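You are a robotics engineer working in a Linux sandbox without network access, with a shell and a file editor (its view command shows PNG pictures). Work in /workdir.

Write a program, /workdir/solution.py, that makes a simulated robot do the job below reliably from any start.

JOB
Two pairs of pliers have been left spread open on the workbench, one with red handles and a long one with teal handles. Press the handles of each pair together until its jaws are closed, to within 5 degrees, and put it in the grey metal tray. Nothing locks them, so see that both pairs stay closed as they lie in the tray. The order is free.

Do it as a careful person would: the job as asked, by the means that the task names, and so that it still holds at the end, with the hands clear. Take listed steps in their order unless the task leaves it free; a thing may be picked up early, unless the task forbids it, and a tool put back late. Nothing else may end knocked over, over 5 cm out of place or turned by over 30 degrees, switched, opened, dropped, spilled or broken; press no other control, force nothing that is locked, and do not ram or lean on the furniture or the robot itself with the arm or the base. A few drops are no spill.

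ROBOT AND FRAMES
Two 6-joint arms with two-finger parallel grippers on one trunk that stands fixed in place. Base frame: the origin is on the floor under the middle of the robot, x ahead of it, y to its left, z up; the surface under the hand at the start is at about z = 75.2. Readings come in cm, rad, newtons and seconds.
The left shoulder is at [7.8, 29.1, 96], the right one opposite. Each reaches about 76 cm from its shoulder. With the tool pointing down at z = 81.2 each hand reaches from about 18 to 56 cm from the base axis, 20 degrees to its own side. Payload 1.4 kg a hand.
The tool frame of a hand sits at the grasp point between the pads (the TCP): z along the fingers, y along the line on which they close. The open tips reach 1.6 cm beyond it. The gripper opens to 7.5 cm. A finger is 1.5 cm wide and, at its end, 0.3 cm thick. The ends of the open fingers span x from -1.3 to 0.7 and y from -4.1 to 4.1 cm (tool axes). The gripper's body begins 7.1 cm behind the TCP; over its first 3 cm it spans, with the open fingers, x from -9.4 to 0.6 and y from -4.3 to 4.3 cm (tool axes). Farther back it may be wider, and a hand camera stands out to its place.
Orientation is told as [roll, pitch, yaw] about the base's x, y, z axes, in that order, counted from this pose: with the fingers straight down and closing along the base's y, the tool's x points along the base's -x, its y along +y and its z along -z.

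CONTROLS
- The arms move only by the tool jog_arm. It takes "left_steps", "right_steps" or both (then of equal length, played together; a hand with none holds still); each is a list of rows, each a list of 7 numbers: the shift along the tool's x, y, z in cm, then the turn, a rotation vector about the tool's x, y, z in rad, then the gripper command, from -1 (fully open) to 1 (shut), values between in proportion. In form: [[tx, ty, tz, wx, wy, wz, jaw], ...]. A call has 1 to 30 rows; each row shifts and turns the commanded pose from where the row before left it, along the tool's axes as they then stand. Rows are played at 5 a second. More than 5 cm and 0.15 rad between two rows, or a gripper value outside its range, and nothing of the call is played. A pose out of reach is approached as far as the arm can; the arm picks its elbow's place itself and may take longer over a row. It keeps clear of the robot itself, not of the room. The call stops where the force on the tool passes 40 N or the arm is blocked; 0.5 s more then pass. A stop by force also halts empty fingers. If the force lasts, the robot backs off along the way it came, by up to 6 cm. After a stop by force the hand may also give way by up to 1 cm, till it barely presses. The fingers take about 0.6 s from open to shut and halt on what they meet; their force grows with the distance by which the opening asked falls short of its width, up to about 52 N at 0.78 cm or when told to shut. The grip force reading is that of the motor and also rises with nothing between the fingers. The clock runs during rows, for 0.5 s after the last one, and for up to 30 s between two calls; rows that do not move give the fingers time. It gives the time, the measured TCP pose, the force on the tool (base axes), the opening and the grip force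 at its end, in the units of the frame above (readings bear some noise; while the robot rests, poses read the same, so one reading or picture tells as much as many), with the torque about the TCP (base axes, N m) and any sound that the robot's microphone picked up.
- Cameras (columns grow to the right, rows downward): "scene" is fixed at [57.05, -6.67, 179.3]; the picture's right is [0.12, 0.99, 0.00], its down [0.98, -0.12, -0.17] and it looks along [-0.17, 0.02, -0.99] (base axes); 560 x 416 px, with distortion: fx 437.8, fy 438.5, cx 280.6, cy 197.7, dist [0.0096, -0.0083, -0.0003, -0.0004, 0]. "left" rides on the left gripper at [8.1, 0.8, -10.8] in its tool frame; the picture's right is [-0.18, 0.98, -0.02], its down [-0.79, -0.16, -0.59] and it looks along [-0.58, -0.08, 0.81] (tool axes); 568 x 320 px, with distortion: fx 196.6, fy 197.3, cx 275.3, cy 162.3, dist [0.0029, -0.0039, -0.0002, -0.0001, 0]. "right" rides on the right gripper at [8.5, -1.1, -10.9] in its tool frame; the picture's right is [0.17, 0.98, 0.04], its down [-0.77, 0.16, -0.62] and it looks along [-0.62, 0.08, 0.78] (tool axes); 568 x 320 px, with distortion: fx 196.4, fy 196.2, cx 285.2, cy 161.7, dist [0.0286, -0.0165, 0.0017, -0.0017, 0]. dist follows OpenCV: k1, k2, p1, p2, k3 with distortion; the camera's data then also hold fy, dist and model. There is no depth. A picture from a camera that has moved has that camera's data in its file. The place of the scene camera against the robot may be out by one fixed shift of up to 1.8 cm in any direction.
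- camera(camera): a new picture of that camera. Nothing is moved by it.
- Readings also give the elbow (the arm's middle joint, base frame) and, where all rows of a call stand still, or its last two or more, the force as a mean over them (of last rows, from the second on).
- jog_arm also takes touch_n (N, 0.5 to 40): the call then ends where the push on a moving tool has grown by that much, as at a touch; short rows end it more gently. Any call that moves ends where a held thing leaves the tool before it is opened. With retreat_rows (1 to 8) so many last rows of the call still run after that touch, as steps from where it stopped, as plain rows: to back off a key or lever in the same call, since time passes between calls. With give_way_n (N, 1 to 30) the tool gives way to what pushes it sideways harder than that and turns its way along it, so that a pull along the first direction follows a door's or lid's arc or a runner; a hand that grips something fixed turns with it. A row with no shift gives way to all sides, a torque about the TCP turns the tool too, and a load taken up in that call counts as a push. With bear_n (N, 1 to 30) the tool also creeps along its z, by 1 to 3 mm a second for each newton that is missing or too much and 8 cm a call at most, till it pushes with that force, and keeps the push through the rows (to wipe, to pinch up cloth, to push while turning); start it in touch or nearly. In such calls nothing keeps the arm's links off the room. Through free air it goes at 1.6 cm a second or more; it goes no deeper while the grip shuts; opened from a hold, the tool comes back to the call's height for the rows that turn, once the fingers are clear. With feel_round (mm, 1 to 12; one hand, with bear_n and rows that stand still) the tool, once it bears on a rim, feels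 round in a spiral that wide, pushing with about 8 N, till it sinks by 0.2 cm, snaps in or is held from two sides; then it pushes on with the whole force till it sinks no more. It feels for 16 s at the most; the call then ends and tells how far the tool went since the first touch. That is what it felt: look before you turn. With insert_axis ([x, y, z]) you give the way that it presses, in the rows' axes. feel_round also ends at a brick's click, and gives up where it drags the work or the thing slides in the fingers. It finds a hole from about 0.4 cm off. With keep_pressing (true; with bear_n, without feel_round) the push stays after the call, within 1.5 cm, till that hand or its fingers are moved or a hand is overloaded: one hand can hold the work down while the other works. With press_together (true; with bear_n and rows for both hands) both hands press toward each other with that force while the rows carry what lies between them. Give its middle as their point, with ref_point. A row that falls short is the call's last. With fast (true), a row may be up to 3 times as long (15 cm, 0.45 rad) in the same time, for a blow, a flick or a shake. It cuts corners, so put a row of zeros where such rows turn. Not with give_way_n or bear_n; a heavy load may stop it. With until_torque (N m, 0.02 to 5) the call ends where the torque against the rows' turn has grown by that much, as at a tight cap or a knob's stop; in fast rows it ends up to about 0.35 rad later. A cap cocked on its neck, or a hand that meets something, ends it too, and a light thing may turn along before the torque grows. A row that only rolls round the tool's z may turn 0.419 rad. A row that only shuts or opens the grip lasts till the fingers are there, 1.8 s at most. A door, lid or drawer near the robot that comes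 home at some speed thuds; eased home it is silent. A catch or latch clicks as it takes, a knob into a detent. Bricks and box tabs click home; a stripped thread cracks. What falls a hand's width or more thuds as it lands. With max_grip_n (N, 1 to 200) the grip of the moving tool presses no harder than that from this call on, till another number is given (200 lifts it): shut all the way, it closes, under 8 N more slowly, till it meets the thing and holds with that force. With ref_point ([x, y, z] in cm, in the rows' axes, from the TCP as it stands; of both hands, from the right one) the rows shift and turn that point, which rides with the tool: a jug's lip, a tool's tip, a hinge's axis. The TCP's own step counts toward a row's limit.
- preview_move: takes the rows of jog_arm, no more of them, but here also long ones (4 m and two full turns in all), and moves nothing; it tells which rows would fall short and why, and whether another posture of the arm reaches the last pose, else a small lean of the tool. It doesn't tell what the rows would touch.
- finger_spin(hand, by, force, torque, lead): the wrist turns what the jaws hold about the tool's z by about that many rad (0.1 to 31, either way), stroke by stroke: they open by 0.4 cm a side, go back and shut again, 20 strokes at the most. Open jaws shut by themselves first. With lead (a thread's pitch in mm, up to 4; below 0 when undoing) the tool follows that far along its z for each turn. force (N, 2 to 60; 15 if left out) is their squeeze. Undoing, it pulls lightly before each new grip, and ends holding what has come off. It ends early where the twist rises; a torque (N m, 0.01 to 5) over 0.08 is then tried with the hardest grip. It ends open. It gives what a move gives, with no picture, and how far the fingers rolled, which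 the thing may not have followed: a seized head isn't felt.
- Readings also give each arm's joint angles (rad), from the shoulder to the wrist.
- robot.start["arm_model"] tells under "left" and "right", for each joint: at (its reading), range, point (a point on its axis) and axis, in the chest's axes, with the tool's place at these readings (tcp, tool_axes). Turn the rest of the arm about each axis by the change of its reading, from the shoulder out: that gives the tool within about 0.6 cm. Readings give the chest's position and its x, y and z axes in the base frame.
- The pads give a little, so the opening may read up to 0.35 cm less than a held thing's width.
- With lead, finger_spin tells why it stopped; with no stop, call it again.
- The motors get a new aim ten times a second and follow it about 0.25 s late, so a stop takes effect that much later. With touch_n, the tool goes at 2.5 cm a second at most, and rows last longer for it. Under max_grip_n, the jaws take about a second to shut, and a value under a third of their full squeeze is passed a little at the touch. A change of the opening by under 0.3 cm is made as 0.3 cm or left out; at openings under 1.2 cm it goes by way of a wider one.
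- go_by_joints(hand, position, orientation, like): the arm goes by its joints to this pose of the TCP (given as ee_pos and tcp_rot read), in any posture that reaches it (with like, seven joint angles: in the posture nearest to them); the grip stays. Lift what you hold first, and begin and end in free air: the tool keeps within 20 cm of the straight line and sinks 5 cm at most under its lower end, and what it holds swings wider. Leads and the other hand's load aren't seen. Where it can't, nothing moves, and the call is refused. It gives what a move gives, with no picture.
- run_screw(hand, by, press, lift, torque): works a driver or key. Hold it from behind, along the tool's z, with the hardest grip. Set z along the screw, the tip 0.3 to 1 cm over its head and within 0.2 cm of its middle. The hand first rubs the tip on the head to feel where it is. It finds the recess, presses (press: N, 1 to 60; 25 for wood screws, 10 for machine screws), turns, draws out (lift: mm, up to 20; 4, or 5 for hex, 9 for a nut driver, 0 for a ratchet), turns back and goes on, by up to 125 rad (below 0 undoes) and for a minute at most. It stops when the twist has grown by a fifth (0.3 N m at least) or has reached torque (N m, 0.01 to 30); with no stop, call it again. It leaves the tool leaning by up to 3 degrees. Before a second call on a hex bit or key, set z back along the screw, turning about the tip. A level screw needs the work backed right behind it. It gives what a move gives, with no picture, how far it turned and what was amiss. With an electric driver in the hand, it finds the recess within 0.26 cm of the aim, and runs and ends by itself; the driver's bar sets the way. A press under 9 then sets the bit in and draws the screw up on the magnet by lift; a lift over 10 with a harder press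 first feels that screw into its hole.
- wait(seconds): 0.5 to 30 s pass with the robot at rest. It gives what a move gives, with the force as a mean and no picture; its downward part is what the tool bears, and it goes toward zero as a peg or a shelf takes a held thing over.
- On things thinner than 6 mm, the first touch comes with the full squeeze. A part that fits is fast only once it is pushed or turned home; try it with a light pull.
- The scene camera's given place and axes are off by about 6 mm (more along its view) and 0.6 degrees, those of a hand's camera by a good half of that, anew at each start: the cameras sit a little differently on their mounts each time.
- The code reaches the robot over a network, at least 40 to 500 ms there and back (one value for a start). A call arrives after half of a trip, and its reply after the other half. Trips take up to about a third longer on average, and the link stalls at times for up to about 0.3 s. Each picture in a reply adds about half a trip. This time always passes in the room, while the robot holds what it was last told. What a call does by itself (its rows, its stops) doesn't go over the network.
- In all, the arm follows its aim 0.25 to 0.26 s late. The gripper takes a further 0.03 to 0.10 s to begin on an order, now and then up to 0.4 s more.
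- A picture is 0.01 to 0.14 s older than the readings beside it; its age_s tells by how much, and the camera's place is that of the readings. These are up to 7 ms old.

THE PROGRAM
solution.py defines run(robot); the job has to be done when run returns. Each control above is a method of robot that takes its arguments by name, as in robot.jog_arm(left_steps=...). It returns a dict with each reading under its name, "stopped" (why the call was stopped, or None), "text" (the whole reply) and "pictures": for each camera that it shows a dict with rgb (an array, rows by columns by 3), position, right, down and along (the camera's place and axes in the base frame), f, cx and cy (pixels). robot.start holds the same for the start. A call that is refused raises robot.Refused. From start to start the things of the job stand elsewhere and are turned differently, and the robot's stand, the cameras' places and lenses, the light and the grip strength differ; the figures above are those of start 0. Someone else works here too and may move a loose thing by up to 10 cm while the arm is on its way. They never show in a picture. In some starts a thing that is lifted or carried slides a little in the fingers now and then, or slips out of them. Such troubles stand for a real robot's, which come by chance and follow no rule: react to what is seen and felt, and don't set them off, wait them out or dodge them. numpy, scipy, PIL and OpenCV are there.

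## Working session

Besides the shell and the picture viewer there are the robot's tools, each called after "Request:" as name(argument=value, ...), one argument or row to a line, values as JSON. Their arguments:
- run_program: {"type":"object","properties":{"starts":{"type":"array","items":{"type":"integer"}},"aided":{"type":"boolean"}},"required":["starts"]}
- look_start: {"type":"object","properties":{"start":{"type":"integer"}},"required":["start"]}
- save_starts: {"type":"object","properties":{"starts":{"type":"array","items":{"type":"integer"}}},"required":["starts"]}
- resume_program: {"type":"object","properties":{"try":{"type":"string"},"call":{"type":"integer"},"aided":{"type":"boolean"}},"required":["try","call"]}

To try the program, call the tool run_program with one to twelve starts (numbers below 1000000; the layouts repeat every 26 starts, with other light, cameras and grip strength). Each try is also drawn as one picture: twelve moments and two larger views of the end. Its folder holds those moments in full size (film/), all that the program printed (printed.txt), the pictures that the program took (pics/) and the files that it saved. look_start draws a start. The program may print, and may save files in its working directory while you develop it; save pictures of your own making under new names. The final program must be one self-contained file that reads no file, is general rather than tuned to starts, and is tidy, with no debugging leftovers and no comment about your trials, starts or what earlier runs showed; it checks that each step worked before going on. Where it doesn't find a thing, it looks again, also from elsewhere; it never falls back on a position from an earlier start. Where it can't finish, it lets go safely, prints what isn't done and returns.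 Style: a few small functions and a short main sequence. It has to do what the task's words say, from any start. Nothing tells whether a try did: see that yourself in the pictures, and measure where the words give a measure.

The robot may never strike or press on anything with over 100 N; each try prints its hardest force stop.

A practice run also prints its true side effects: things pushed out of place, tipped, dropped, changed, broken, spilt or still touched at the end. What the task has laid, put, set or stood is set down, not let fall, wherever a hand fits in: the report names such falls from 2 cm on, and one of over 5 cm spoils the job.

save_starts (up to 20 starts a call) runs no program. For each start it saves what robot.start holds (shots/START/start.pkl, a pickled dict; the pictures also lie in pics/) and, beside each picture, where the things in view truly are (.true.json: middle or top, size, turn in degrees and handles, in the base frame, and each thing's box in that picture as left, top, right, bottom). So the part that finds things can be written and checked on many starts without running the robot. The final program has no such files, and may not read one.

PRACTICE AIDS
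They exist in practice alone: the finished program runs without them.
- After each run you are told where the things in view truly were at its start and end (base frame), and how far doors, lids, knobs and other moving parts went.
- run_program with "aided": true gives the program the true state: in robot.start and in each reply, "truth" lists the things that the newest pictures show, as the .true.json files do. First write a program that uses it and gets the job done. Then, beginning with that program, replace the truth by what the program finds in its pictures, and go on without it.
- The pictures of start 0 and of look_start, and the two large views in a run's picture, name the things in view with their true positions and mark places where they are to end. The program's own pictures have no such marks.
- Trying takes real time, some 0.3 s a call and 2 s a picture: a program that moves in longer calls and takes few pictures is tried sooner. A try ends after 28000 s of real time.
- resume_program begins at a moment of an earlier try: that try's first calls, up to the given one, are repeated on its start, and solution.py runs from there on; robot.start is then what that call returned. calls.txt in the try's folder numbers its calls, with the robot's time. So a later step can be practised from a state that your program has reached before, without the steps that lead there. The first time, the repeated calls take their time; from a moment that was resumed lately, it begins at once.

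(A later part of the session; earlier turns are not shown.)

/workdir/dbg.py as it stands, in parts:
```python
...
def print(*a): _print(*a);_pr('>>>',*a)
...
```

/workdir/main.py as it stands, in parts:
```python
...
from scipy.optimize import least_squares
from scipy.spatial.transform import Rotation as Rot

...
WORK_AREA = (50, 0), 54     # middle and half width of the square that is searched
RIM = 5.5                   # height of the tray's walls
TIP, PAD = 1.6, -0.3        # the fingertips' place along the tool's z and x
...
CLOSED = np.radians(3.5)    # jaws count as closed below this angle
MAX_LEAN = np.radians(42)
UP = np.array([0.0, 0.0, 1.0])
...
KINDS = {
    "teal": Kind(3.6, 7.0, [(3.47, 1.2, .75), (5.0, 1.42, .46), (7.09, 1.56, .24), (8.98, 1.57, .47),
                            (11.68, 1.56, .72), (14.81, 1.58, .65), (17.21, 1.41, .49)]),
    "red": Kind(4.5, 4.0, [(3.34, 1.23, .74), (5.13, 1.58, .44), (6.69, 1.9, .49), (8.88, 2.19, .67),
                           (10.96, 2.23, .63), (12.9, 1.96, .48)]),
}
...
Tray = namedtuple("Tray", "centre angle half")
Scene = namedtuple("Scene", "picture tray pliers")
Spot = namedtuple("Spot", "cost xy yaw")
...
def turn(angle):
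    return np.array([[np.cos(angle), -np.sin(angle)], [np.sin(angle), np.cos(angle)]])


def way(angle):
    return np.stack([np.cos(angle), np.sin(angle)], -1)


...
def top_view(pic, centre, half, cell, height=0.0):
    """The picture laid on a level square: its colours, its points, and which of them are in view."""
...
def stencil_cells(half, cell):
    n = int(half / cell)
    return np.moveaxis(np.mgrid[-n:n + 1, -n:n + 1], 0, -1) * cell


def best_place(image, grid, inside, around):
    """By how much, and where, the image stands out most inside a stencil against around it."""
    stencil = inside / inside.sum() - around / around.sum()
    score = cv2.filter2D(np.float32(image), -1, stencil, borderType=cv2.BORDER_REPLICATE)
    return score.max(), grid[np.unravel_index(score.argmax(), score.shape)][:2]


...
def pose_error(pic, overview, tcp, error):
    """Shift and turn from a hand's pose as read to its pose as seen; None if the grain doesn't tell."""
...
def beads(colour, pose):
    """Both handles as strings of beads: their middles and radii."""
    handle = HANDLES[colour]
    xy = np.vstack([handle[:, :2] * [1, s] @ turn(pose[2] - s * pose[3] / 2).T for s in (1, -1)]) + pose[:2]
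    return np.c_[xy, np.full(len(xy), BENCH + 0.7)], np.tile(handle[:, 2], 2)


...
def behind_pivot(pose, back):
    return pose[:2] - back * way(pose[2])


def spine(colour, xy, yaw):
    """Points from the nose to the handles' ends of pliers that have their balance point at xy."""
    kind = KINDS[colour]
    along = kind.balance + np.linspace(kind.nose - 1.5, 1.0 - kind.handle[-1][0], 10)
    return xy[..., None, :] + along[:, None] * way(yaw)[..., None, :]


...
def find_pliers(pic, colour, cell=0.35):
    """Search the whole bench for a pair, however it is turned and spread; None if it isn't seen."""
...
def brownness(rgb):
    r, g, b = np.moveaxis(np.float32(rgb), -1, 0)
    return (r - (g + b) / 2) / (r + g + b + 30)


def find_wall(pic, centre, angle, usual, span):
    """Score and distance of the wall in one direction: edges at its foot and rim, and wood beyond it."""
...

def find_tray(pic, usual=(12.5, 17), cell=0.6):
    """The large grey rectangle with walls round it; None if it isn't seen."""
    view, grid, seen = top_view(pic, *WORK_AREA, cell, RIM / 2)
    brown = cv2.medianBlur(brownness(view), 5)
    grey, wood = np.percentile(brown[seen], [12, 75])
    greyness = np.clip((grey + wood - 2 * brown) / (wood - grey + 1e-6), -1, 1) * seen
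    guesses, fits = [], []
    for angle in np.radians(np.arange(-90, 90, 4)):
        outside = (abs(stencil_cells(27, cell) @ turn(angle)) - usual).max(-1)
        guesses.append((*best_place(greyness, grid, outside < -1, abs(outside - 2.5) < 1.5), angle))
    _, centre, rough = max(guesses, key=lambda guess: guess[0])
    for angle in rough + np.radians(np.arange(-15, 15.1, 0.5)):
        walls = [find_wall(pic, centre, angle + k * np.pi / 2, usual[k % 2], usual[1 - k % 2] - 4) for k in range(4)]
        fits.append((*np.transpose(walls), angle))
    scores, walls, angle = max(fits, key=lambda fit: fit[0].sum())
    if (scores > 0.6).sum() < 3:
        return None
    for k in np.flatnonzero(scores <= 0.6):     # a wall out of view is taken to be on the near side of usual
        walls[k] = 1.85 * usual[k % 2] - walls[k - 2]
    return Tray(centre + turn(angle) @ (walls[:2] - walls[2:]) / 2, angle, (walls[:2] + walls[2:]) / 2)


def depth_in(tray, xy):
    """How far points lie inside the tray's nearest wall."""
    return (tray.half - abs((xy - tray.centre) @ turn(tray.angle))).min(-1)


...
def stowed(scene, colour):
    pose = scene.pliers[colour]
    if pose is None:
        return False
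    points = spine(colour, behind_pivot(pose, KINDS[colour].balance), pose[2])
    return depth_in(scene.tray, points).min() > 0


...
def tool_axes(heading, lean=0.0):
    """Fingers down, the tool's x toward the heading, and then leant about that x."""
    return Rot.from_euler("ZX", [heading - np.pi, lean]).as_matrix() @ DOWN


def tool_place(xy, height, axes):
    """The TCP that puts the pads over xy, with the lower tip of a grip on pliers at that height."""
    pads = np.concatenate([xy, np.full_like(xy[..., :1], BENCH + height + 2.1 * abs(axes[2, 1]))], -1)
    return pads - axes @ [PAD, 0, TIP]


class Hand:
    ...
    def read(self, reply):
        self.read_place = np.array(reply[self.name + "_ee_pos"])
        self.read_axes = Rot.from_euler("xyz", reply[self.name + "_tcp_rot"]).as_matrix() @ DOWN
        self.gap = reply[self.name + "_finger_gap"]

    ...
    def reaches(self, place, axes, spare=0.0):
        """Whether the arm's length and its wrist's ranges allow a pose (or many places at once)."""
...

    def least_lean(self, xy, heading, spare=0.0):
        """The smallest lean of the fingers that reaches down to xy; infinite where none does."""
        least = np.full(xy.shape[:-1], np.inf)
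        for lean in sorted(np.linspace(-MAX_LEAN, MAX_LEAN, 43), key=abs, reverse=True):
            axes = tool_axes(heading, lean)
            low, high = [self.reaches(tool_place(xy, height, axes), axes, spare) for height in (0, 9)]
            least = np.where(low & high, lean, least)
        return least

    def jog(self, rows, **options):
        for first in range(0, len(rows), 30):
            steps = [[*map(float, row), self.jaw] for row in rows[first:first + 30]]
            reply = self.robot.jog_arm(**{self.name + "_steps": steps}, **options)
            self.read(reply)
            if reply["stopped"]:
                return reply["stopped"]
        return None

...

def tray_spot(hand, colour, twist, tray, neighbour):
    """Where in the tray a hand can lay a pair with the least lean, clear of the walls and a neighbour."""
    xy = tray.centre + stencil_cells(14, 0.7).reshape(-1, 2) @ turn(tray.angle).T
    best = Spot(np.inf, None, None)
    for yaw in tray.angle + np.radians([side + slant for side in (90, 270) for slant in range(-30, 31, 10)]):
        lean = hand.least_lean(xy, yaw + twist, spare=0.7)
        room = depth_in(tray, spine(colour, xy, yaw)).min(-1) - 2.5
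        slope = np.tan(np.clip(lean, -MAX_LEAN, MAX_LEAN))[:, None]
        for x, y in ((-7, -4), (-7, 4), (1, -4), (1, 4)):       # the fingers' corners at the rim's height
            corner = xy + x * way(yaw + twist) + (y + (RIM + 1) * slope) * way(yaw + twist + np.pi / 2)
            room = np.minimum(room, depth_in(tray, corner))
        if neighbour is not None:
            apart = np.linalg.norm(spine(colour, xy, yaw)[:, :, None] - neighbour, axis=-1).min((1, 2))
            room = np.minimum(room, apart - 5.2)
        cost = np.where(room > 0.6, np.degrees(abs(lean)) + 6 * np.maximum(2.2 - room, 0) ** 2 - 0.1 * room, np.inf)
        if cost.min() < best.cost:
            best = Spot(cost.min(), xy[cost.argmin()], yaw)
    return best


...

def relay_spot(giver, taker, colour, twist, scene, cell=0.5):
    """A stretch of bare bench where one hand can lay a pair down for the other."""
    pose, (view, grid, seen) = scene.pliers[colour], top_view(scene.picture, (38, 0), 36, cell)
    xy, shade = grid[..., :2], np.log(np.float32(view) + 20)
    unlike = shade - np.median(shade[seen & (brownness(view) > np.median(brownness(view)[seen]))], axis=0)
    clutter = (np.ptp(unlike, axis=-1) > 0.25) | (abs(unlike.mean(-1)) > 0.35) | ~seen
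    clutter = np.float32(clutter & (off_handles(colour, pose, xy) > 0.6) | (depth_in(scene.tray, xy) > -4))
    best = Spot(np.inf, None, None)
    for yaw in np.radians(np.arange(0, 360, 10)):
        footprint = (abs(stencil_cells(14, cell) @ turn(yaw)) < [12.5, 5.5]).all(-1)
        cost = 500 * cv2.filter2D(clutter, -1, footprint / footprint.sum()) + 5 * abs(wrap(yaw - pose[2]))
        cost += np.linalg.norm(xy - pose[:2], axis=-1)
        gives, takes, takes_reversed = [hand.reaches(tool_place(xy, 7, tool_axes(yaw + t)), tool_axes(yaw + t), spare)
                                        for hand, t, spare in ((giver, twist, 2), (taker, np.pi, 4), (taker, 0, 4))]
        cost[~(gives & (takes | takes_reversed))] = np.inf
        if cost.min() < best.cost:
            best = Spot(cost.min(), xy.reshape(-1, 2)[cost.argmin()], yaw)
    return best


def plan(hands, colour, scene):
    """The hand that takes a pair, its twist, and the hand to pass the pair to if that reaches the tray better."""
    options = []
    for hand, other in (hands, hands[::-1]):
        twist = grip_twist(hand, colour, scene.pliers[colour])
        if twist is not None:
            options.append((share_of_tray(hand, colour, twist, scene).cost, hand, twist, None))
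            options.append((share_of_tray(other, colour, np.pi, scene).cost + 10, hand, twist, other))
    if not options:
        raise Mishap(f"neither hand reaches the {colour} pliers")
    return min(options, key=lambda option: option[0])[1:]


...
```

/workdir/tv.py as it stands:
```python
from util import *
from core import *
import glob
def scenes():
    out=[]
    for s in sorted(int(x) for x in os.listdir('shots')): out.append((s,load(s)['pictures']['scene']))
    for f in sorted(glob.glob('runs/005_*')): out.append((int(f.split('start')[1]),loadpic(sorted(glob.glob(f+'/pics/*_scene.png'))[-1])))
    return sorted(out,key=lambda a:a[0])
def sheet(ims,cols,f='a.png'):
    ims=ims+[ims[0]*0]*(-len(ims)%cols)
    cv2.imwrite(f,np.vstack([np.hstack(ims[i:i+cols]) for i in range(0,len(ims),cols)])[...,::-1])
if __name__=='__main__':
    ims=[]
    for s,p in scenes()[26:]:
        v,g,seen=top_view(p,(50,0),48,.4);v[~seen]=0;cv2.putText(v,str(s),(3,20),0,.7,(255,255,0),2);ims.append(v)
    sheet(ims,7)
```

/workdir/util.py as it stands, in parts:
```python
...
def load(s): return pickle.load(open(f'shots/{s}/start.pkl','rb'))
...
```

View /workdir/a.png

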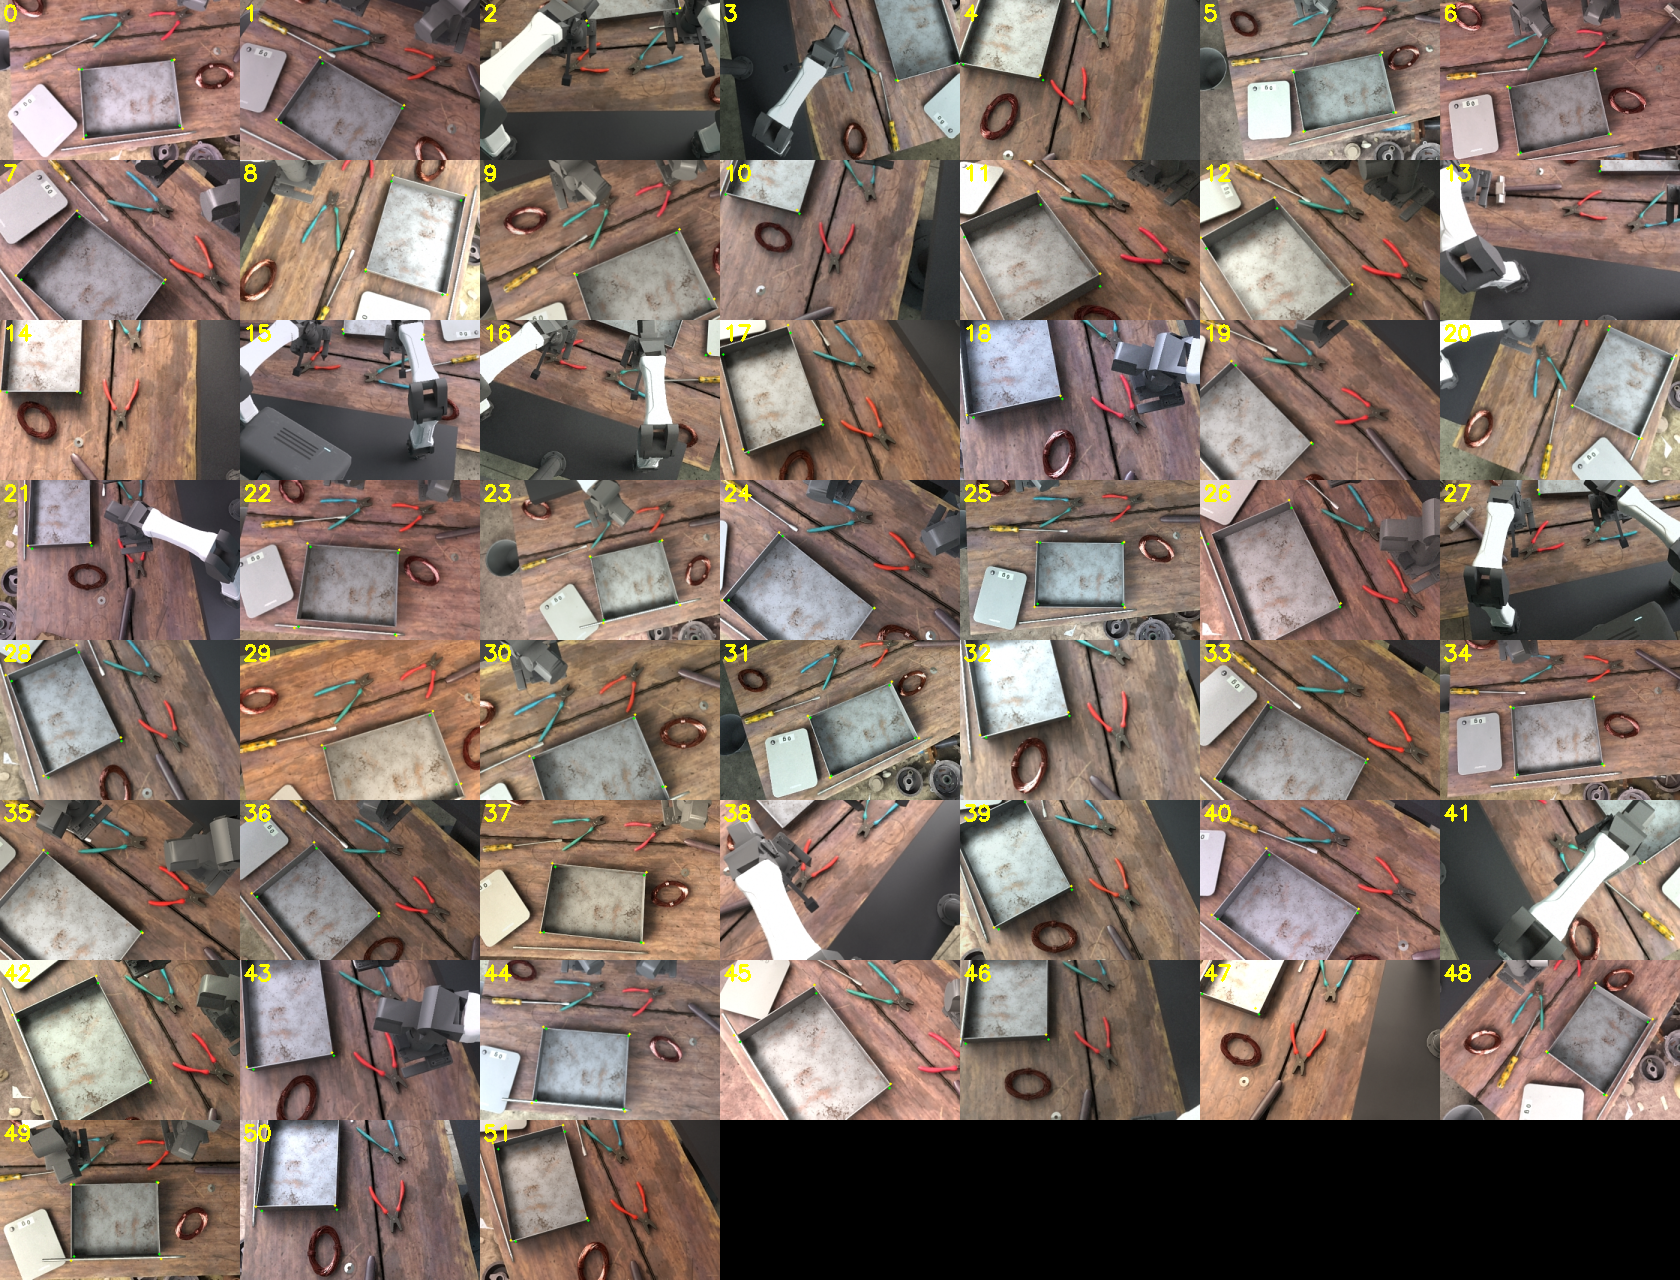

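```bash
cd /workdir && python3 - <<'E'
import re
s=open('main.py').read()
a=s.index('def find_tray(');b=s.index('def depth_in(')
s=s[:a]+'''def fit_tray(pic, centre, rough):
    """Fit four walls round a rough place and angle; gives how clearly they show, and the tray."""
    fits = []
    for angle in rough + np.radians(np.arange(-15, 15.1, 0.5)):
        walls = [find_wall(pic, centre, angle + k * np.pi / 2, TRAY[k % 2], TRAY[1 - k % 2] - 4) for k in range(4)]
        fits.append((*np.transpose(walls), angle))
    scores, walls, angle = max(fits, key=lambda fit: fit[0].sum())
    for k in np.flatnonzero(scores <= 0.6):     # a wall out of view is taken to be on the near side of usual
        walls[k] = 1.85 * TRAY[k % 2] - walls[k - 2]
    return scores, Tray(centre + turn(angle) @ (walls[:2] - walls[2:]) / 2, angle, (walls[:2] + walls[2:]) / 2)


def find_tray(pic, cell=0.6):
    """The large grey rectangle with walls round it; None if it isn't seen."""
    view, grid, seen = top_view(pic, *WORK_AREA, cell, RIM / 2)
    brown = cv2.medianBlur(brownness(view), 5)
    grey, wood = np.percentile(brown[seen], [12, 75])
    greyness = np.clip((grey + wood - 2 * brown) / (wood - grey + 1e-6), -1, 1) * seen
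    fits = []
    for _ in range(3):
        guesses = []
        for angle in np.radians(np.arange(-90, 90, 4)):
            outside = (abs(stencil_cells(27, cell) @ turn(angle)) - TRAY).max(-1)
            guesses.append((*best_place(greyness, grid, outside < -1, abs(outside - 2.5) < 1.5), angle))
        g, centre, rough = max(guesses, key=lambda guess: guess[0])
        fits.append((*fit_tray(pic, centre, rough),g))
        greyness[depth_in(Tray(centre, rough, TRAY), grid[..., :2]) > 0] = 0
    return fits


'''+s[b:]
s=s.replace('''RIM = 5.5 ''','''TRAY = 12.5, 17.0           # the tray's usual half width and half length
RIM = 5.5 ''')
open('m2.py','w').write(s)
E
cat > t3.py <<'E'
from tv import scenes,sheet
from util import truth
from m2 import *
np.set_printoptions(precision=1,suppress=True,linewidth=200)
for s,p in scenes():
    print(s,*[f'{g:.2f} {sc} {t.centre} {2*t.half} |' if i==0 else f'{g:.2f} {sc} {t.centre.round()}|' for i,(sc,t,g) in enumerate(find_tray(p))])
E
python3 t3.py
```

```text
0 1.41 [1.2 1.5 1.8 1.4] [65.6 -8.8] [24.6 35.6] | 0.75 [0.2 0.2 0.7 1.2] [ -1. -35.]| 0.82 [0.2 0.8 0.3 0.3] [ 9. -9.]|
1 1.51 [1.2 1.5 1.3 1.2] [61.3 -6.8] [24.1 32.5] | 0.76 [0.8 1.3 0.7 0.1] [ 61. -48.]| 0.66 [0.9 0.4 0.4 1.1] [-2. 34.]|
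2 1.01 [1.1 1.  1.  1.3] [ 63.6 -10.6] [24.1 35.8] | 1.05 [0.3 0.4 0.8 0.8] [49. 19.]| 0.76 [0.7 0.3 0.4 0.8] [ 62. -38.]|
3 1.40 [1.2 1.3 1.6 1.4] [65.9  2.3] [26.3 36.6] | 0.86 [0.3 0.7 0.4 0.6] [40. 40.]| 0.85 [0.6 0.3 0.9 0.9] [ 71. -24.]|
4 1.29 [1.2 1.1 1.1 1.2] [65.2 -8.6] [27.3 33.1] | 1.19 [0.6 0.7 0.8 0.1] [ 38. -51.]| 0.84 [1.2 0.1 0.7 0.1] [3. 4.]|
5 1.51 [1.5 1.4 1.3 1.5] [68.1 -9.6] [23.6 36. ] | 0.84 [0.7 0.4 1.  0.8] [ 68. -32.]| 0.75 [0.6 1.4 0.3 0.3] [ -1. -36.]|
6 1.48 [1.6 1.7 1.4 1.5] [ 64.8 -10.3] [25.2 34.9] | 0.76 [0.4 0.  1.  1.4] [ 70. -47.]| 0.74 [0.3 0.4 0.8 0.9] [ -3. -35.]|
7 1.43 [1.1 1.3 1.3 1.3] [64.3 -4.6] [24.8 32.9] | 0.84 [1.1 0.3 1.2 0.7] [ 64. -27.]| 0.79 [0.5 0.6 0.7 0.2] [17. 10.]|
8 1.47 [1.2 1.1 1.9 1.3] [ 67.7 -11.4] [25.6 33.2] | 0.69 [0.2 0.2 0.5 0.6] [15. 38.]| 0.75 [0.3 0.2 0.3 0.8] [19.  5.]|
9 1.13 [0.4 1.4 1.4 1.1] [61.5 -8.1] [23.1 36.7] | 0.62 [0.5 0.3 0.2 0.5] [21. 27.]| 0.55 [0.2 0.2 0.4 0.5] [ 18. -14.]|
10 1.34 [1.3 1.2 1.1 1.2] [ 70.1 -20.1] [26.4 32. ] | 0.84 [1.6 0.3 0.2 0.2] [7. 7.]| 0.83 [0.5 0.5 0.5 0.3] [ 39. -42.]|
11 1.25 [1.4 1.2 1.4 1. ] [62.7 -5.9] [23.5 33.7] | 0.69 [0.7 0.1 0.2 0.3] [1. 3.]| 0.68 [0.3 0.3 0.9 0.6] [ 72. -40.]|
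12 1.21 [1.2 0.7 1.4 1.1] [60.8 -7. ] [24.  36.8] | 0.71 [0.9 1.1 0.3 0. ] [ 65. -48.]| 0.70 [0.4 0.8 0.5 0.3] [  7. -32.]|
13 1.15 [1.1 1.5 1.1 1.3] [65.7 -8.9] [23.6 35.9] | 0.78 [1.1 0.2 0.2 0.3] [  4. -20.]| 0.83 [1.4 0.3 0.1 0.1] [ 5. 16.]|
14 1.39 [1.5 1.8 1.5 1.3] [ 68.  -10.8] [23.9 33.6] | 0.78 [1.2 0.3 0.9 0.2] [ 4. 10.]| 0.75 [1.1 0.2 0.5 0.3] [  5. -20.]|
15 1.40 [1.1 1.2 0.7 1.2] [ 60.2 -10.5] [22.8 33.2] | 1.04 [0.4 0.3 0.6 0.7] [48. 30.]| 0.84 [0.3 0.2 0.8 1.1] [ 69. -44.]|
16 1.15 [0.7 1.1 0.9 0.1] [ 63.3 -56.5] [20.7 31.5] | 1.09 [1.  1.2 0.9 1.6] [ 63. -12.]| 0.84 [0.5 0.3 0.4 0.7] [42. 26.]|
17 1.33 [1.5 1.1 1.7 1.3] [ 62.7 -14.1] [23.8 35.2] | 0.87 [0.6 0.8 1.  0.3] [ 63. -49.]| 0.72 [1.1 0.4 0.3 0.1] [ 5. 29.]|
18 1.47 [1.2 1.1 1.8 1.4] [ 69.6 -11.4] [25.8 32.1] | 0.68 [1.1 0.2 0.4 0.4] [  6. -18.]| 0.77 [0.5 1.6 0.7 0.2] [22.  5.]|
19 0.97 [1.1 1.1 1.8 1.2] [ 70.1 -14.2] [27.3 37.2] | 0.76 [1.1 0.2 0.6 0.1] [ 3. 17.]| 0.76 [0.1 1.  0.2 0.4] [-1. -9.]|
20 1.41 [1.4 1.2 1.8 1.3] [66.9 -7.4] [27.8 34.1] | 0.78 [1.2 0.3 0.4 1.1] [  4. -28.]| 0.83 [0.2 0.5 0.5 0.8] [19.  2.]|
21 1.38 [1.2 1.  1.7 1.3] [ 62.7 -12.5] [23.2 34.4] | 0.76 [0.9 0.2 0.8 0.9] [ 66. -34.]| 0.75 [1.2 0.6 0.9 0.3] [ 2. 30.]|
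22 1.40 [1.4 1.9 1.2 1.2] [69.9 -8.8] [28.1 33.5] | 0.81 [0.3 0.2 0.7 0.8] [  0. -36.]| 0.72 [0.8 0.2 0.8 0.9] [ 66. -33.]|
23 1.43 [1.5 1.  1.6 1.3] [ 62.2 -11.9] [26.9 32.1] | 0.75 [0.3 0.3 0.6 1. ] [ -1. -32.]| 0.77 [0.4 0.2 0.5 0.8] [26. -9.]|
24 1.14 [0.9 0.9 1.9 1.4] [ 68.5 -17.7] [24.7 35.6] | 0.72 [0.4 0.7 0.5 0.2] [23.  9.]| 0.66 [0.6 1.1 0.4 0.4] [ 22. -30.]|
25 1.55 [1.6 1.4 1.9 1.5] [65.3 -9.8] [24.2 33.6] | 0.72 [0.6 0.3 0.4 1.5] [ 17. -24.]| 0.69 [0.6 1.1 1.  0.2] [ 67. -49.]|
26 1.34 [1.7 1.  1.8 1.5] [65.6 -8.3] [27.6 34.8] | 0.79 [0.5 0.2 0.4 1.7] [16.  9.]| 0.70 [1.4 0.4 0.9 0.3] [  0. -22.]|
27 1.28 [1.4 1.7 1.  1.3] [63.  -6.7] [22.1 32.5] | 0.95 [0.3 0.4 1.  1. ] [ 66. -43.]| 0.88 [0.4 0.4 1.  0.4] [47. 24.]|
28 1.31 [1.3 1.  1.6 1.2] [64.3 -8.4] [24.9 35.8] | 0.76 [1.1 0.1 0.8 0.6] [  2. -30.]| 0.82 [1.1 0.1 0.5 0.1] [ 3. -2.]|
29 1.08 [0.2 1.5 1.6 1.3] [61.8  2.6] [23.1 37.1] | 0.77 [1.2 0.8 0.6 0.1] [-1. 30.]| 0.81 [1.1 0.1 0.6 0.1] [-1. -5.]|
30 1.15 [0.1 1.5 1.4 1. ] [ 63.5 -10.1] [23.1 34.9] | 0.75 [1.  0.6 0.2 0.1] [ 3. 30.]| 0.66 [0.2 1.2 0.1 0.6] [-0. -3.]|
31 1.46 [1.8 1.4 1.4 1.8] [ 69.2 -10.9] [23.6 35.9] | 0.84 [0.7 0.4 1.  1.1] [ 69. -33.]| 0.75 [1.2 0.3 0.2 0.3] [10. 51.]|
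32 1.15 [1.3 1.2 1.6 1. ] [ 66.  -10.2] [24.9 33.5] | 0.80 [0.9 0.1 0.6 0.2] [  1. -19.]| 0.93 [1.2 0.2 0.1 0.1] [ 3. 10.]|
33 1.26 [0.7 1.2 1.4 1.4] [64.9 -4.3] [25.  33.1] | 0.80 [0.8 0.1 0.5 0.7] [  1. -31.]| 0.79 [1.3 0.2 0.6 0.2] [ 1. -2.]|
34 1.39 [1.4 1.5 1.5 1.3] [ 68.6 -11.8] [26.3 33.7] | 0.87 [0.8 1.3 0.9 0.2] [ 68. -50.]| 0.64 [0.6 0.1 0.5 0.9] [  5. -30.]|
35 1.17 [0.8 0.7 2.1 1.5] [64.4 -6.4] [25.7 37. ] | 0.81 [1.  0.5 0.4 0.5] [ 32. -29.]| 0.74 [0.9 0.4 0.5 0.4] [ 32. -28.]|
36 1.44 [1.6 1.3 1.5 1.3] [ 68.5 -18.8] [25.2 32. ] | 0.97 [0.9 0.7 1.2 0.2] [ 69. -50.]| 0.74 [1.5 0.2 0.2 0.2] [ 8. 12.]|
37 1.68 [1.7 1.7 1.5 1.3] [61.4 -4.8] [23.4 34. ] | 0.80 [1.7 1.7 1.5 1.3] [61. -5.]| 0.80 [1.7 1.7 1.5 1.3] [61. -5.]|
38 1.00 [0.9 0.4 0.6 0.5] [42.5 25.6] [23.1 31.5] | 1.01 [1.4 1.7 0.9 0.8] [62. -8.]| 0.77 [1.3 0.2 0.7 0.1] [ 3. 10.]|
39 1.08 [1.5 1.2 1.7 1.1] [65.4 -9.1] [25.6 35.7] | 0.80 [1.1 0.1 0.9 0.4] [  2. -32.]| 0.83 [1.2 0.1 0.9 0.1] [ 2. -4.]|
40 1.33 [1.2 1.4 1.4 1.4] [ 65.  -11.1] [24.8 34. ] | 0.92 [0.6 1.1 0.6 0. ] [ 72. -53.]| 0.78 [1.  0.1 0.7 0.1] [0. 6.]|
41 1.44 [1.5 1.2 0.8 1.7] [61.5 -9. ] [23.7 33.1] | 0.74 [1.1 0.3 0.3 0.2] [ 4. 15.]| 0.79 [0.2 0.8 0.2 0.3] [  0. -14.]|
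42 1.34 [1.6 1.6 1.6 1.3] [ 62.9 -11. ] [27.1 35.5] | 1.14 [0.8 1.  0.6 0.2] [ 65. -56.]| 0.84 [0.4 0.3 0.3 1. ] [ 9. -0.]|
43 1.39 [1.4 1.1 1.7 1.2] [ 62.2 -10. ] [23.5 35.4] | 0.85 [0.6 0.2 0.7 0.5] [ 66. -31.]| 0.75 [1.4 1.1 1.7 1.2] [ 62. -10.]|
44 1.47 [1.4 1.5 1.5 1.2] [ 68.7 -11.5] [27.1 32.9] | 0.79 [0.3 0.6 0.6 0.1] [ 73. -53.]| 0.66 [0.5 0.9 0.4 0.2] [21. 14.]|
45 1.09 [1.3 1.  1.4 1.1] [ 68.5 -11.7] [26.8 36.6] | 0.81 [0.6 0.8 0.4 0.2] [ 76. -45.]| 0.74 [0.3 1.  0.3 0.2] [17.  1.]|
46 1.23 [1.  1.  1.4 1. ] [67.9 -8.6] [27.3 33.3] | 0.79 [0.5 0.3 0.7 0.8] [ 78. -35.]| 0.75 [0.5 0.6 0.6 0.2] [ 38. -38.]|
47 1.10 [0.8 1.4 1.3 1.1] [ 63.1 -17.9] [21.9 33.9] | 0.77 [1.1 0.1 0.8 0.5] [  3. -34.]| 0.72 [1.1 0.1 0.6 0.1] [ 3. -4.]|
48 1.57 [1.6 1.6 1.4 1.6] [66.1 -7.6] [26.  33.4] | 0.81 [0.8 0.4 0.3 0.6] [  1. -29.]| 0.86 [0.3 0.2 0.4 0.9] [18. -0.]|
49 1.47 [1.6 1.5 1.8 1.6] [ 62.4 -13.1] [26.9 32. ] | 0.77 [0.4 1.6 0.6 0.3] [ 32. -36.]| 0.75 [0.5 1.4 0.9 0.2] [ 70. -51.]|
50 1.10 [1.3 1.1 1.5 1.1] [ 69.7 -15.2] [24.7 35.5] | 1.01 [1.  0.8 0.9 0.2] [ 38. -50.]| 0.81 [1.5 0.4 0.1 0.1] [ 7. 12.]|
51 1.47 [1.6 1.2 2.1 1.4] [65.7 -9.3] [24.2 33. ] | 0.77 [0.8 0.7 0.4 0.4] [ 14. -34.]| 0.74 [1.7 0.4 0.2 0.1] [ 5. 25.]|
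```

```bash
cd /workdir && python3 - <<'E'
s=open('m2.py').read()
a=s.index('def fit_tray(');b=s.index('def depth_in(')
s=s[:a]+'''def fit_tray(pic, centre, rough):
    """Fit four walls round a rough place and angle; gives how clearly they show, and the tray."""
    fits = []
    for angle in rough + np.radians(np.arange(-15, 15.1, 0.5)):
        walls = [find_wall(pic, centre, angle + k * np.pi / 2, TRAY[k % 2], TRAY[1 - k % 2] - 4) for k in range(4)]
        fits.append((*np.transpose(walls), angle))
    scores, walls, angle = max(fits, key=lambda fit: fit[0].sum())
    for k in np.flatnonzero(scores < 0.6):      # a wall out of view is taken to be on the near side of usual
        walls[k] = 1.85 * TRAY[k % 2] - walls[k - 2]
    return scores.sum(), Tray(centre + turn(angle) @ (walls[:2] - walls[2:]) / 2, angle, (walls[:2] + walls[2:]) / 2)


def find_tray(pic, cell=0.6):
    """The large grey rectangle with walls round it; None if it isn't seen."""
    view, grid, seen = top_view(pic, *WORK_AREA, cell, RIM / 2)
    brown = cv2.medianBlur(brownness(view), 5)
    grey, wood = np.percentile(brown[seen], [12, 75])
    greyness = np.clip((grey + wood - 2 * brown) / (wood - grey + 1e-6), -1, 1) * seen
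    fits = []
    for _ in range(3):
        guesses = []
        for angle in np.radians(np.arange(-90, 90, 4)):
            outside = (abs(stencil_cells(27, cell) @ turn(angle)) - TRAY).max(-1)
            guesses.append((*best_place(greyness, grid, outside < -1, abs(outside - 2.5) < 1.5), angle))
        contrast, centre, angle = max(guesses, key=lambda guess: guess[0])
        clearness, tray = fit_tray(pic, centre, angle)
        fits.append((clearness + 2 * contrast, tray))
        greyness[depth_in(tray, grid[..., :2]) > 0] = 0
    score, tray = max(fits, key=lambda fit: fit[0])
    return tray if score > 5.5 else None


'''+s[b:]
open('main.py','w').write(s)
E
cat > cache.py <<'E'
from tv import scenes
from util import *
from main import *
import pickle
np.set_printoptions(precision=1,suppress=True,linewidth=200)
out={}
class R: pass
for s,p in scenes():
    sc=Scene(p,find_tray(p),{c:find_pliers(p,c) for c in KINDS})
    err={}
    if os.path.exists(f'shots/{s}'):
        st=load(s)
        for h in('right','left'): err[h]=pose_error(st['pictures'][h],p,np.array(st[h+'_ee_pos']),np.zeros(6))
    out[s]=(p,tuple(sc.tray) if sc.tray else None,sc.pliers,err)
    print(s,sc.tray is not None,[v is not None for v in sc.pliers.values()],*[None if e is None else np.r_[e[:3],np.degrees(e[3:])] for e in err.values()],flush=True)
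pickle.dump(out,open('cache.pkl','wb'))
E
time python3 cache.py
```

```text
0 True [True, True] [ 0.7 -0.9 -0.2  0.7 -2.7 -2.7] [ 1.1 -1.6 -0.1  3.1 -0.1  0. ]
1 True [True, True] [-0.8 -0.4  0.5 -1.2 -2.  -2.3] [-0.1  0.5  0.3  2.8  2.5 -1.6]
2 True [True, True] [-0.3 -1.6  0.4 -2.3  3.4  2.9] [-0.2 -1.1  1.   0.2 -2.6  0.6]
3 True [True, True] [ 0.2 -0.2 -0.1  0.9 -2.5  2.4] [ 0.6 -1.3  0.4 -0.4  0.2  3.2]
4 True [True, True] [ 0.   1.8  0.1 -1.1 -0.1 -2.6] [-0.   1.3  0.8  1.3 -1.5  0.8]
5 True [True, True] [ 0.5  0.8  0.4  0.1  0.8 -2.9] [0.7 1.  0.8 2.2 0.7 0.4]
6 True [True, True] [-2.  -2.4 -0.3 -2.1  3.   3.1] [-1.6 -1.2 -0.4  1.2 -1.7 -2.1]
7 True [True, True] [-0.5  0.7  1.2  0.8 -1.1  0.5] [0.2 0.7 0.7 3.2 0.5 0.6]
8 True [True, True] [-1.2  0.4  0.3  0.3 -0.9  2. ] [-1.   0.5 -0.3 -2.2  0.1 -2.8]
9 True [True, True] [-1.1 -0.7  1.2 -0.7  1.7 -1.3] [-0.5 -1.1  0.6 -1.1 -0.8 -0. ]
10 True [True, True] [-1.6 -0.1  0.6  0.3 -1.8  0.5] [-2.3  0.9  1.   1.3 -2.9  0.7]
11 True [True, True] [ 0.3 -0.7  0.5 -2.8  1.6  2. ] [0.8 0.6 0.4 0.6 4.1 2.7]
12 True [True, True] [ 0.8 -0.7  0.8 -2.4  3.   0.2] [ 0.8  0.1  1.  -0.3  1.1 -1.6]
13 True [True, True] [ 0.1 -0.3 -0.8 -1.7 -0.8  1. ] [ 0.1  0.4 -0.9 -0.3 -4.5 -0.2]
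14 True [True, True] [ 1.6 -0.2 -0.7 -1.4 -0.7  5.5] [ 1.5 -0.4 -0.3 -1.1 -4.4  2.9]
15 True [True, True] [-0.6 -0.2 -0.3 -1.3  1.7  1.9] [-1.2 -0.5 -0.3 -1.7 -0.7  1.8]
16 True [True, True] [-0.7  0.8  0.7  1.1 -0.  -3. ] [-0.5  1.3  0.8  1.7  0.9 -0.5]
17 True [True, True] [ 1.4 -1.6 -0.5 -0.7 -3.4 -0.6] [-0.3 -0.3  0.1  3.3 -0.7  0.4]
18 True [True, True] [ 0.8  0.1  1.   1.3 -2.5 -2.5] [ 1.2 -0.4  0.5  2.1  0.8 -3.6]
19 True [True, True] [-0.4 -1.3  0.8 -1.  -4.9 -0.1] [-0.4 -1.   0.5  1.8 -3.4 -3.4]
20 True [True, True] [ 0.1  0.3  0.2  1.2 -1.4 -0.3] [ 0.5  0.2 -0.3  0.8  3.1  0.6]
21 True [True, True] [0.9 3.  0.3 0.2 0.2 3.3] [ 0.4  2.3  0.1  0.5 -3.   0.6]
22 True [True, True] [ 1.  -0.7  1.5  0.9  0.2 -3.6] [ 1.7 -1.3  0.2  1.  -1.6  1.8]
23 True [True, True] [ 1.2  0.2 -0.5 -1.3 -0.3  2.7] [ 0.5  0.4  0.  -1.6 -2.1  3.9]
24 True [True, True] [-0.6 -1.1 -0.2 -0.6  0.1  0.5] [ 0.1 -1.2 -0.8 -0.  -1.5 -0.9]
25 True [True, True] [-0.1 -0.3  0.6 -1.6 -3.4 -0.1] [-0.7 -1.7  0.1 -3.8 -2.3 -0.3]
26 True [True, True] [-0.5  0.1 -0.1  0.6 -2.7 -2.8] [ 0.1  0.3 -0.3  3.6 -0.4  0.1]
27 True [True, True] [ 0.7 -0.6 -0.2 -0.7 -2.4 -1.8] [ 1.3  0.7  0.4  2.5  2.7 -1.3]
28 True [True, True]
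29 True [True, True]
30 True [True, True] [ 0.4 -0.3  0.9 -1.5 -0.5 -2.7] [-0.   0.2  0.2  0.6 -1.6  0.8]
31 True [True, True]
32 True [True, True]
33 True [True, True]
34 True [True, True] [-0.9 -0.1  0.2  0.1 -0.4  1.6] [-0.8 -0.1  0.1 -2.1  0.5 -2.6]
35 True [True, True] [ 0.7  1.2  1.4  0.3  1.3 -1.3] [ 0.2  0.7  1.3 -1.4 -0.7  0.3]
36 True [True, True] [-1.2  1.3  0.2  0.4 -1.4  0. ] [-2.   0.9  0.8  1.7 -3.6  0.5]
37 True [True, True] [-0.6  0.   0.3 -2.2  1.4  1.8] [-1.5  1.5  0.7 -1.   4.2  3. ]
38 True [True, True] [ 0.7 -2.1  0.6 -2.4  2.6  1.3] [-0.  -0.1  1.6 -0.6  0.6 -1. ]
39 True [True, True]
40 True [True, True] [-1.5  0.1 -0.5 -1.2 -1.2  5.1] [-1.1  0.5 -0.5 -1.3 -3.7  2.1]
41 True [False, True] [-0.2  0.4 -0.1 -0.9  1.5  1.6] [ 0.2  1.3 -0.6 -0.6 -0.3  2.1]
42 True [True, True] [-0.4  0.8  0.4  0.8  0.7 -1.5] [-0.2  1.2  0.3  2.1  1.1  0.7]
43 True [True, True] [ 0.   2.1  0.4 -0.  -3.2 -1. ] [ 0.3  1.4  0.5  2.3 -4.1  0.6]
44 True [True, True] [ 0.2  0.3  0.5  0.6 -2.  -3.1] [ 0.1  0.2  0.7  2.1  0.4 -3.7]
45 True [True, True] [-1.3  1.  -0.3 -0.5 -4.5 -0.2] [-1.4 -0.5  0.1 -1.7 -3.  -3. ]
46 True [True, True] [ 1.1 -0.6 -0.3  1.  -1.1 -0.5] [ 1.3 -1.9  0.2 -2.7  1.3  0.6]
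47 True [True, True] [ 0.1 -1.4  1.3  0.1  0.8  2.7] [-0.2 -0.2  1.5  1.5 -1.6  0.2]
48 True [True, True] [-1.4  0.3  0.9  1.   0.2 -3.3] [-1.7  0.1  0.7  0.2 -2.1  2.1]
49 True [True, True] [ 0.1 -0.5  0.2 -1.5  0.4  1.9] [-0.2 -0.7  0.5 -2.4 -0.3  3.5]
50 True [True, True] [ 0.4  1.2 -0.4 -0.4  0.1  1.2] [-0.7  2.3  0.5  0.7 -1.2  0.2]
51 True [True, True] [ 0.1  0.6  0.7 -1.  -3.5 -1. ] [-0.4  0.4  0.5 -0.2 -5.6 -0.5]
real	3m48.478s
user	3m45.685s
sys	0m4.434s
```

```bash
cd /workdir && python3 - <<'E'
s=open('main.py').read()
a=s.index('def tray_spot(');b=s.index('def relay_spot(')
s=s[:a]+'''def tray_spots(hand, colour, twist, tray):
    """Every way for a hand to lay a pair in the tray, as rows of (cost, x, y, yaw); lean and tight room cost."""
    xy, spots = tray.centre + stencil_cells(13, 1.0).reshape(-1, 2) @ turn(tray.angle).T, []
    for yaw in tray.angle + np.radians(np.arange(0, 360, 10)):
        lean = hand.least_lean(xy, 0, yaw + twist, spare=0.5)
        room = depth_in(tray, spine(colour, xy, yaw)).min(-1) - 2.5
        slope = np.tan(np.clip(lean, -MAX_LEAN, MAX_LEAN))[:, None]
        for x, y in ((-6, -3.5), (-6, 3.5), (1, -3.5), (1, 3.5)):       # the fingers' corners at the rim's height
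            corner = xy + x * way(yaw + twist) + (y + (RIM + 0.5) * slope) * way(yaw + twist + np.pi / 2)
            room = np.minimum(room, depth_in(tray, corner))
        cost = np.degrees(lean) ** 2 / 25 + 6 * np.maximum(2.2 - room, 0) ** 2 - 0.1 * room
        spots.append(np.c_[cost, xy, np.full(len(xy), yaw)][(room > 0.6) & (abs(lean) < MAX_LEAN - 0.1)])
    spots = np.vstack(spots)
    return spots[spots[:, 0].argsort()]


def share_of_tray(hand, colour, twist, hands, scene):
    """The best spot in the tray, with regard to where the other pair lies or could be laid later."""
    other = next(c for c in KINDS if c != colour)
    if stowed(scene, other):
        rivals = [np.r_[0, behind_pivot(scene.pliers[other], KINDS[other].balance), scene.pliers[other][2]]]
    else:
        rivals = np.vstack([tray_spots(either, other, np.pi, scene.tray)[:150] for either in hands])
    spots, best = tray_spots(hand, colour, twist, scene.tray), Spot(np.inf, None, None)
    spines = spine(colour, spots[:, 1:3], spots[:, 3]).reshape(-1, 2)
    for rival in rivals if len(spots) else []:
        apart = cdist(spines, spine(other, rival[1:3], rival[3])).reshape(len(spots), -1).min(1)
        cost = np.where(apart > 5, rival[0] + spots[:, 0] + 6 * np.maximum(7 - apart, 0) ** 2, np.inf)
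        if cost.min() < best.cost:
            best = Spot(cost.min(), spots[cost.argmin(), 1:3], spots[cost.argmin(), 3])
    return best


'''+s[b:]
a=s.index('    def least_lean(');b=s.index('    def jog(')
s=s[:a]+'''    def least_lean(self, xy, height, heading, spare=0.0):
        """The smallest lean of the fingers that reaches xy at a height; infinite where none does."""
        least = np.full(xy.shape[:-1], np.inf)
        for lean in sorted(np.linspace(-MAX_LEAN, MAX_LEAN, 51), key=abs, reverse=True):
            axes = tool_axes(heading, lean)
            least = np.where(self.reaches(tool_place(xy, height, axes), axes, spare), lean, least)
        return least

'''+s[b:]
s=s.replace("MAX_LEAN = np.radians(42)","MAX_LEAN = np.radians(50)")
s=s.replace("from scipy.spatial.transform","from scipy.spatial.distance import cdist\nfrom scipy.spatial.transform")
s=s.replace("share_of_tray(hand, colour, twist, scene).cost","share_of_tray(hand, colour, twist, hands, scene).cost").replace("share_of_tray(other, colour, np.pi, scene)","share_of_tray(other, colour, np.pi, hands, scene)")
open('main.py','w').write(s)
E
cat > t1.py <<'E'
from tv import sheet
from util import truth,load
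from main import *
import time,pickle,sys
np.set_printoptions(precision=1,suppress=True,linewidth=200)
class R: pass
ims=[]
for s,(p,tray,pl,err) in list(pickle.load(open('cache.pkl','rb')).items())[:26]:
    t0=time.time()
    r=R();r.start=load(s);hands=Hand(r,'right'),Hand(r,'left')
    for h in hands: h.error=err[h.name]
    sc=Scene(p,Tray(*tray),dict(pl))
    v,g,_=top_view(p,(50,0),36,.25)
    px=lambda xy:tuple(int(a) for a in ((xy-g[0,0,:2])/.25)[::-1])
    o=[s]
    for c in KINDS:
      for _ in range(2):
        h,tw,tk=plan(hands,c,sc);sp=relay_spot(h,tk,c,tw,sc) if tk else share_of_tray(h,c,tw,hands,sc)
        if sp.xy is None: o+=['NONE'];break
        ln=[round(np.degrees(float(min(h.least_lean(sp.xy,z,sp.yaw+tw),9)))) for z in(0,8.5)]
        o+=[c,h.name[0],round(tw),'relay |'] if tk else [c,h.name[0],round(tw),'cost',round(sp.cost),'lean',ln,sp.xy,round(np.degrees(sp.yaw)),'|']
        sc.pliers[c]=np.r_[sp.xy+KINDS[c].balance*way(sp.yaw),sp.yaw,0]
        col=(255,0,0) if c=='red' else (0,255,255)
        for m,rr in zip(*beads(c,sc.pliers[c])): cv2.circle(v,px(m[:2]),1,col if not tk else (255,255,255),-1)
        cv2.line(v,px(behind_pivot(sc.pliers[c],3)),px(behind_pivot(sc.pliers[c],-KINDS[c].nose+1)),(0,0,0),7)
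        if not tk: break
    print(*o,round(time.time()-t0,1),flush=True)
    cv2.putText(v,str(s),(3,20),0,.7,(255,255,0),2);ims.append(v[:,20:-28])
sheet(ims,7)
E
time python3 t1.py
```

```text
0 teal r 3 cost 29 lean [26, 28] [ 66.5 -11.8] 268 | red l 0 relay | red r 3 cost 3 lean [8, 12] [ 59.4 -14.6] 268 | 4.2
1 teal r 3 cost 14 lean [18, 22] [61.2 -7.8] 270 | red l 0 relay | red r 3 cost 2 lean [0, 4] [ 54.6 -10.7] 270 | 4.3
2 teal r 3 cost 11 lean [-14, -16] [61.2 -7.8] 127 | red r 3 cost 3 lean [-4, -6] [ 60.5 -18. ] 127 | 3.7
3 teal l 0 cost 23 lean [-4, -8] [57.5  6.6] 274 | red l 0 cost 16 lean [-20, -22] [64.5  7.2] 274 | 4.9
4 teal r 3 cost 14 lean [18, 20] [ 64.3 -11.6] 272 | red r 0 cost 0 lean [2, 4] [ 57.3 -12.8] 92 | 3.6
5 teal r 3 cost 32 lean [26, 28] [ 68.8 -12.7] 264 | red l 3 relay | red r 3 cost 6 lean [8, 10] [ 61.5 -14.9] 264 | 4.0
6 teal r 3 cost 24 lean [22, 24] [ 64.9 -13.3] 272 | red l 0 relay | red r 0 cost 4 lean [6, 8] [ 57.9 -13.6] 92 | 4.2
7 teal r 3 cost 36 lean [28, 30] [65.4 -5.5] 276 | red l 3 relay | red r 3 cost 5 lean [10, 12] [ 58.9 -10.2] 276 | 4.2
8 teal r 3 cost 49 lean [32, 34] [ 68.7 -13.4] 270 | red l 0 relay | red r 3 cost 9 lean [14, 18] [ 61.7 -15.5] 270 | 3.9
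9 teal r 3 cost 10 lean [16, 18] [ 62.7 -12.1] 272 | red l 0 relay | red r 0 cost 0 lean [0, 2] [ 55.7 -13.4] 92 | 4.4
10 teal r 3 cost 65 lean [30, 32] [ 68.9 -23. ] 266 | red l 0 relay | red r 3 cost 25 lean [16, 18] [ 62.8 -24.6] 266 | 3.9
11 teal r 3 cost 10 lean [16, 18] [63.3 -9. ] 272 | red l 0 relay | red r 3 cost 0 lean [0, 2] [ 56.1 -10.1] 272 | 4.2
12 teal r 3 cost 2 lean [8, 10] [ 61.3 -10.1] 272 | red l 0 relay | red r 3 cost 0 lean [0, 0] [ 54.  -12.1] 272 | 4.6
13 teal r 3 cost 35 lean [-24, -26] [64.3 -6.1] 127 | red l 0 relay | red r 3 cost 13 lean [16, 18] [ 61.6 -16.5] 298 | 4.3
14 teal r 3 cost 31 lean [26, 28] [ 69.  -11.8] 272 | red l 0 relay | red r 3 cost 5 lean [8, 12] [ 62.1 -16. ] 272 | 4.2
15 teal r 3 cost 4 lean [10, 14] [ 61.5 -13.4] 265 | red l 0 relay | red r 3 cost 0 lean [0, 2] [53.9 -7. ] 275 | 4.4
16 teal r 3 cost 7 lean [12, 14] [ 61.7 -15.7] 267 | red l 0 relay | red r 3 cost 1 lean [0, -2] [ 54.6 -17.3] 87 | 4.7
17 teal r 3 cost 7 lean [14, 18] [ 63.4 -17.2] 264 | red l 0 relay | red r 3 cost 0 lean [0, 2] [ 56.4 -16.4] 264 | 4.4
18 teal r 3 cost 54 lean [32, 34] [ 69.6 -12.4] 276 | red l 0 relay | red r 0 cost 19 lean [16, 20] [ 63.4 -15. ] 96 | 4.0
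19 teal r 3 cost 73 lean [-34, -36] [ 67.9 -10.3] 123 | red r 0 cost 27 lean [-22, -24] [ 65.5 -22.4] 293 | 3.3
20 teal r 3 cost 27 lean [24, 26] [ 65.7 -10.3] 265 | red l 0 relay | red r 3 cost 4 lean [6, 8] [ 58.4 -12.6] 265 | 4.3
21 teal r 3 cost 4 lean [10, 14] [ 63.4 -15.6] 265 | red l 0 relay | red r 3 cost 0 lean [0, 0] [ 56.3 -16. ] 265 | 4.3
22 teal r 3 cost 40 lean [28, 30] [ 68.9 -11.8] 270 | red l 0 relay | red r 3 cost 9 lean [10, 12] [ 61.9 -14.7] 270 | 4.2
23 teal r 3 cost 3 lean [10, 12] [ 62.  -13.9] 274 | red l 0 relay | red r 3 cost 0 lean [0, 0] [ 54.8 -15.1] 274 | 4.4
24 teal r 3 cost 30 lean [24, 26] [ 68.  -21.6] 262 | red l 0 relay | red r 3 cost 7 lean [6, 10] [ 60.6 -23.7] 262 | 4.1
25 teal r 3 cost 29 lean [22, 26] [ 64.9 -11.8] 270 | red l 0 relay | red r 3 cost 6 lean [8, 10] [ 58.5 -13.8] 270 | 4.1
real	1m49.535s
user	1m49.211s
sys	0m0.425s
```

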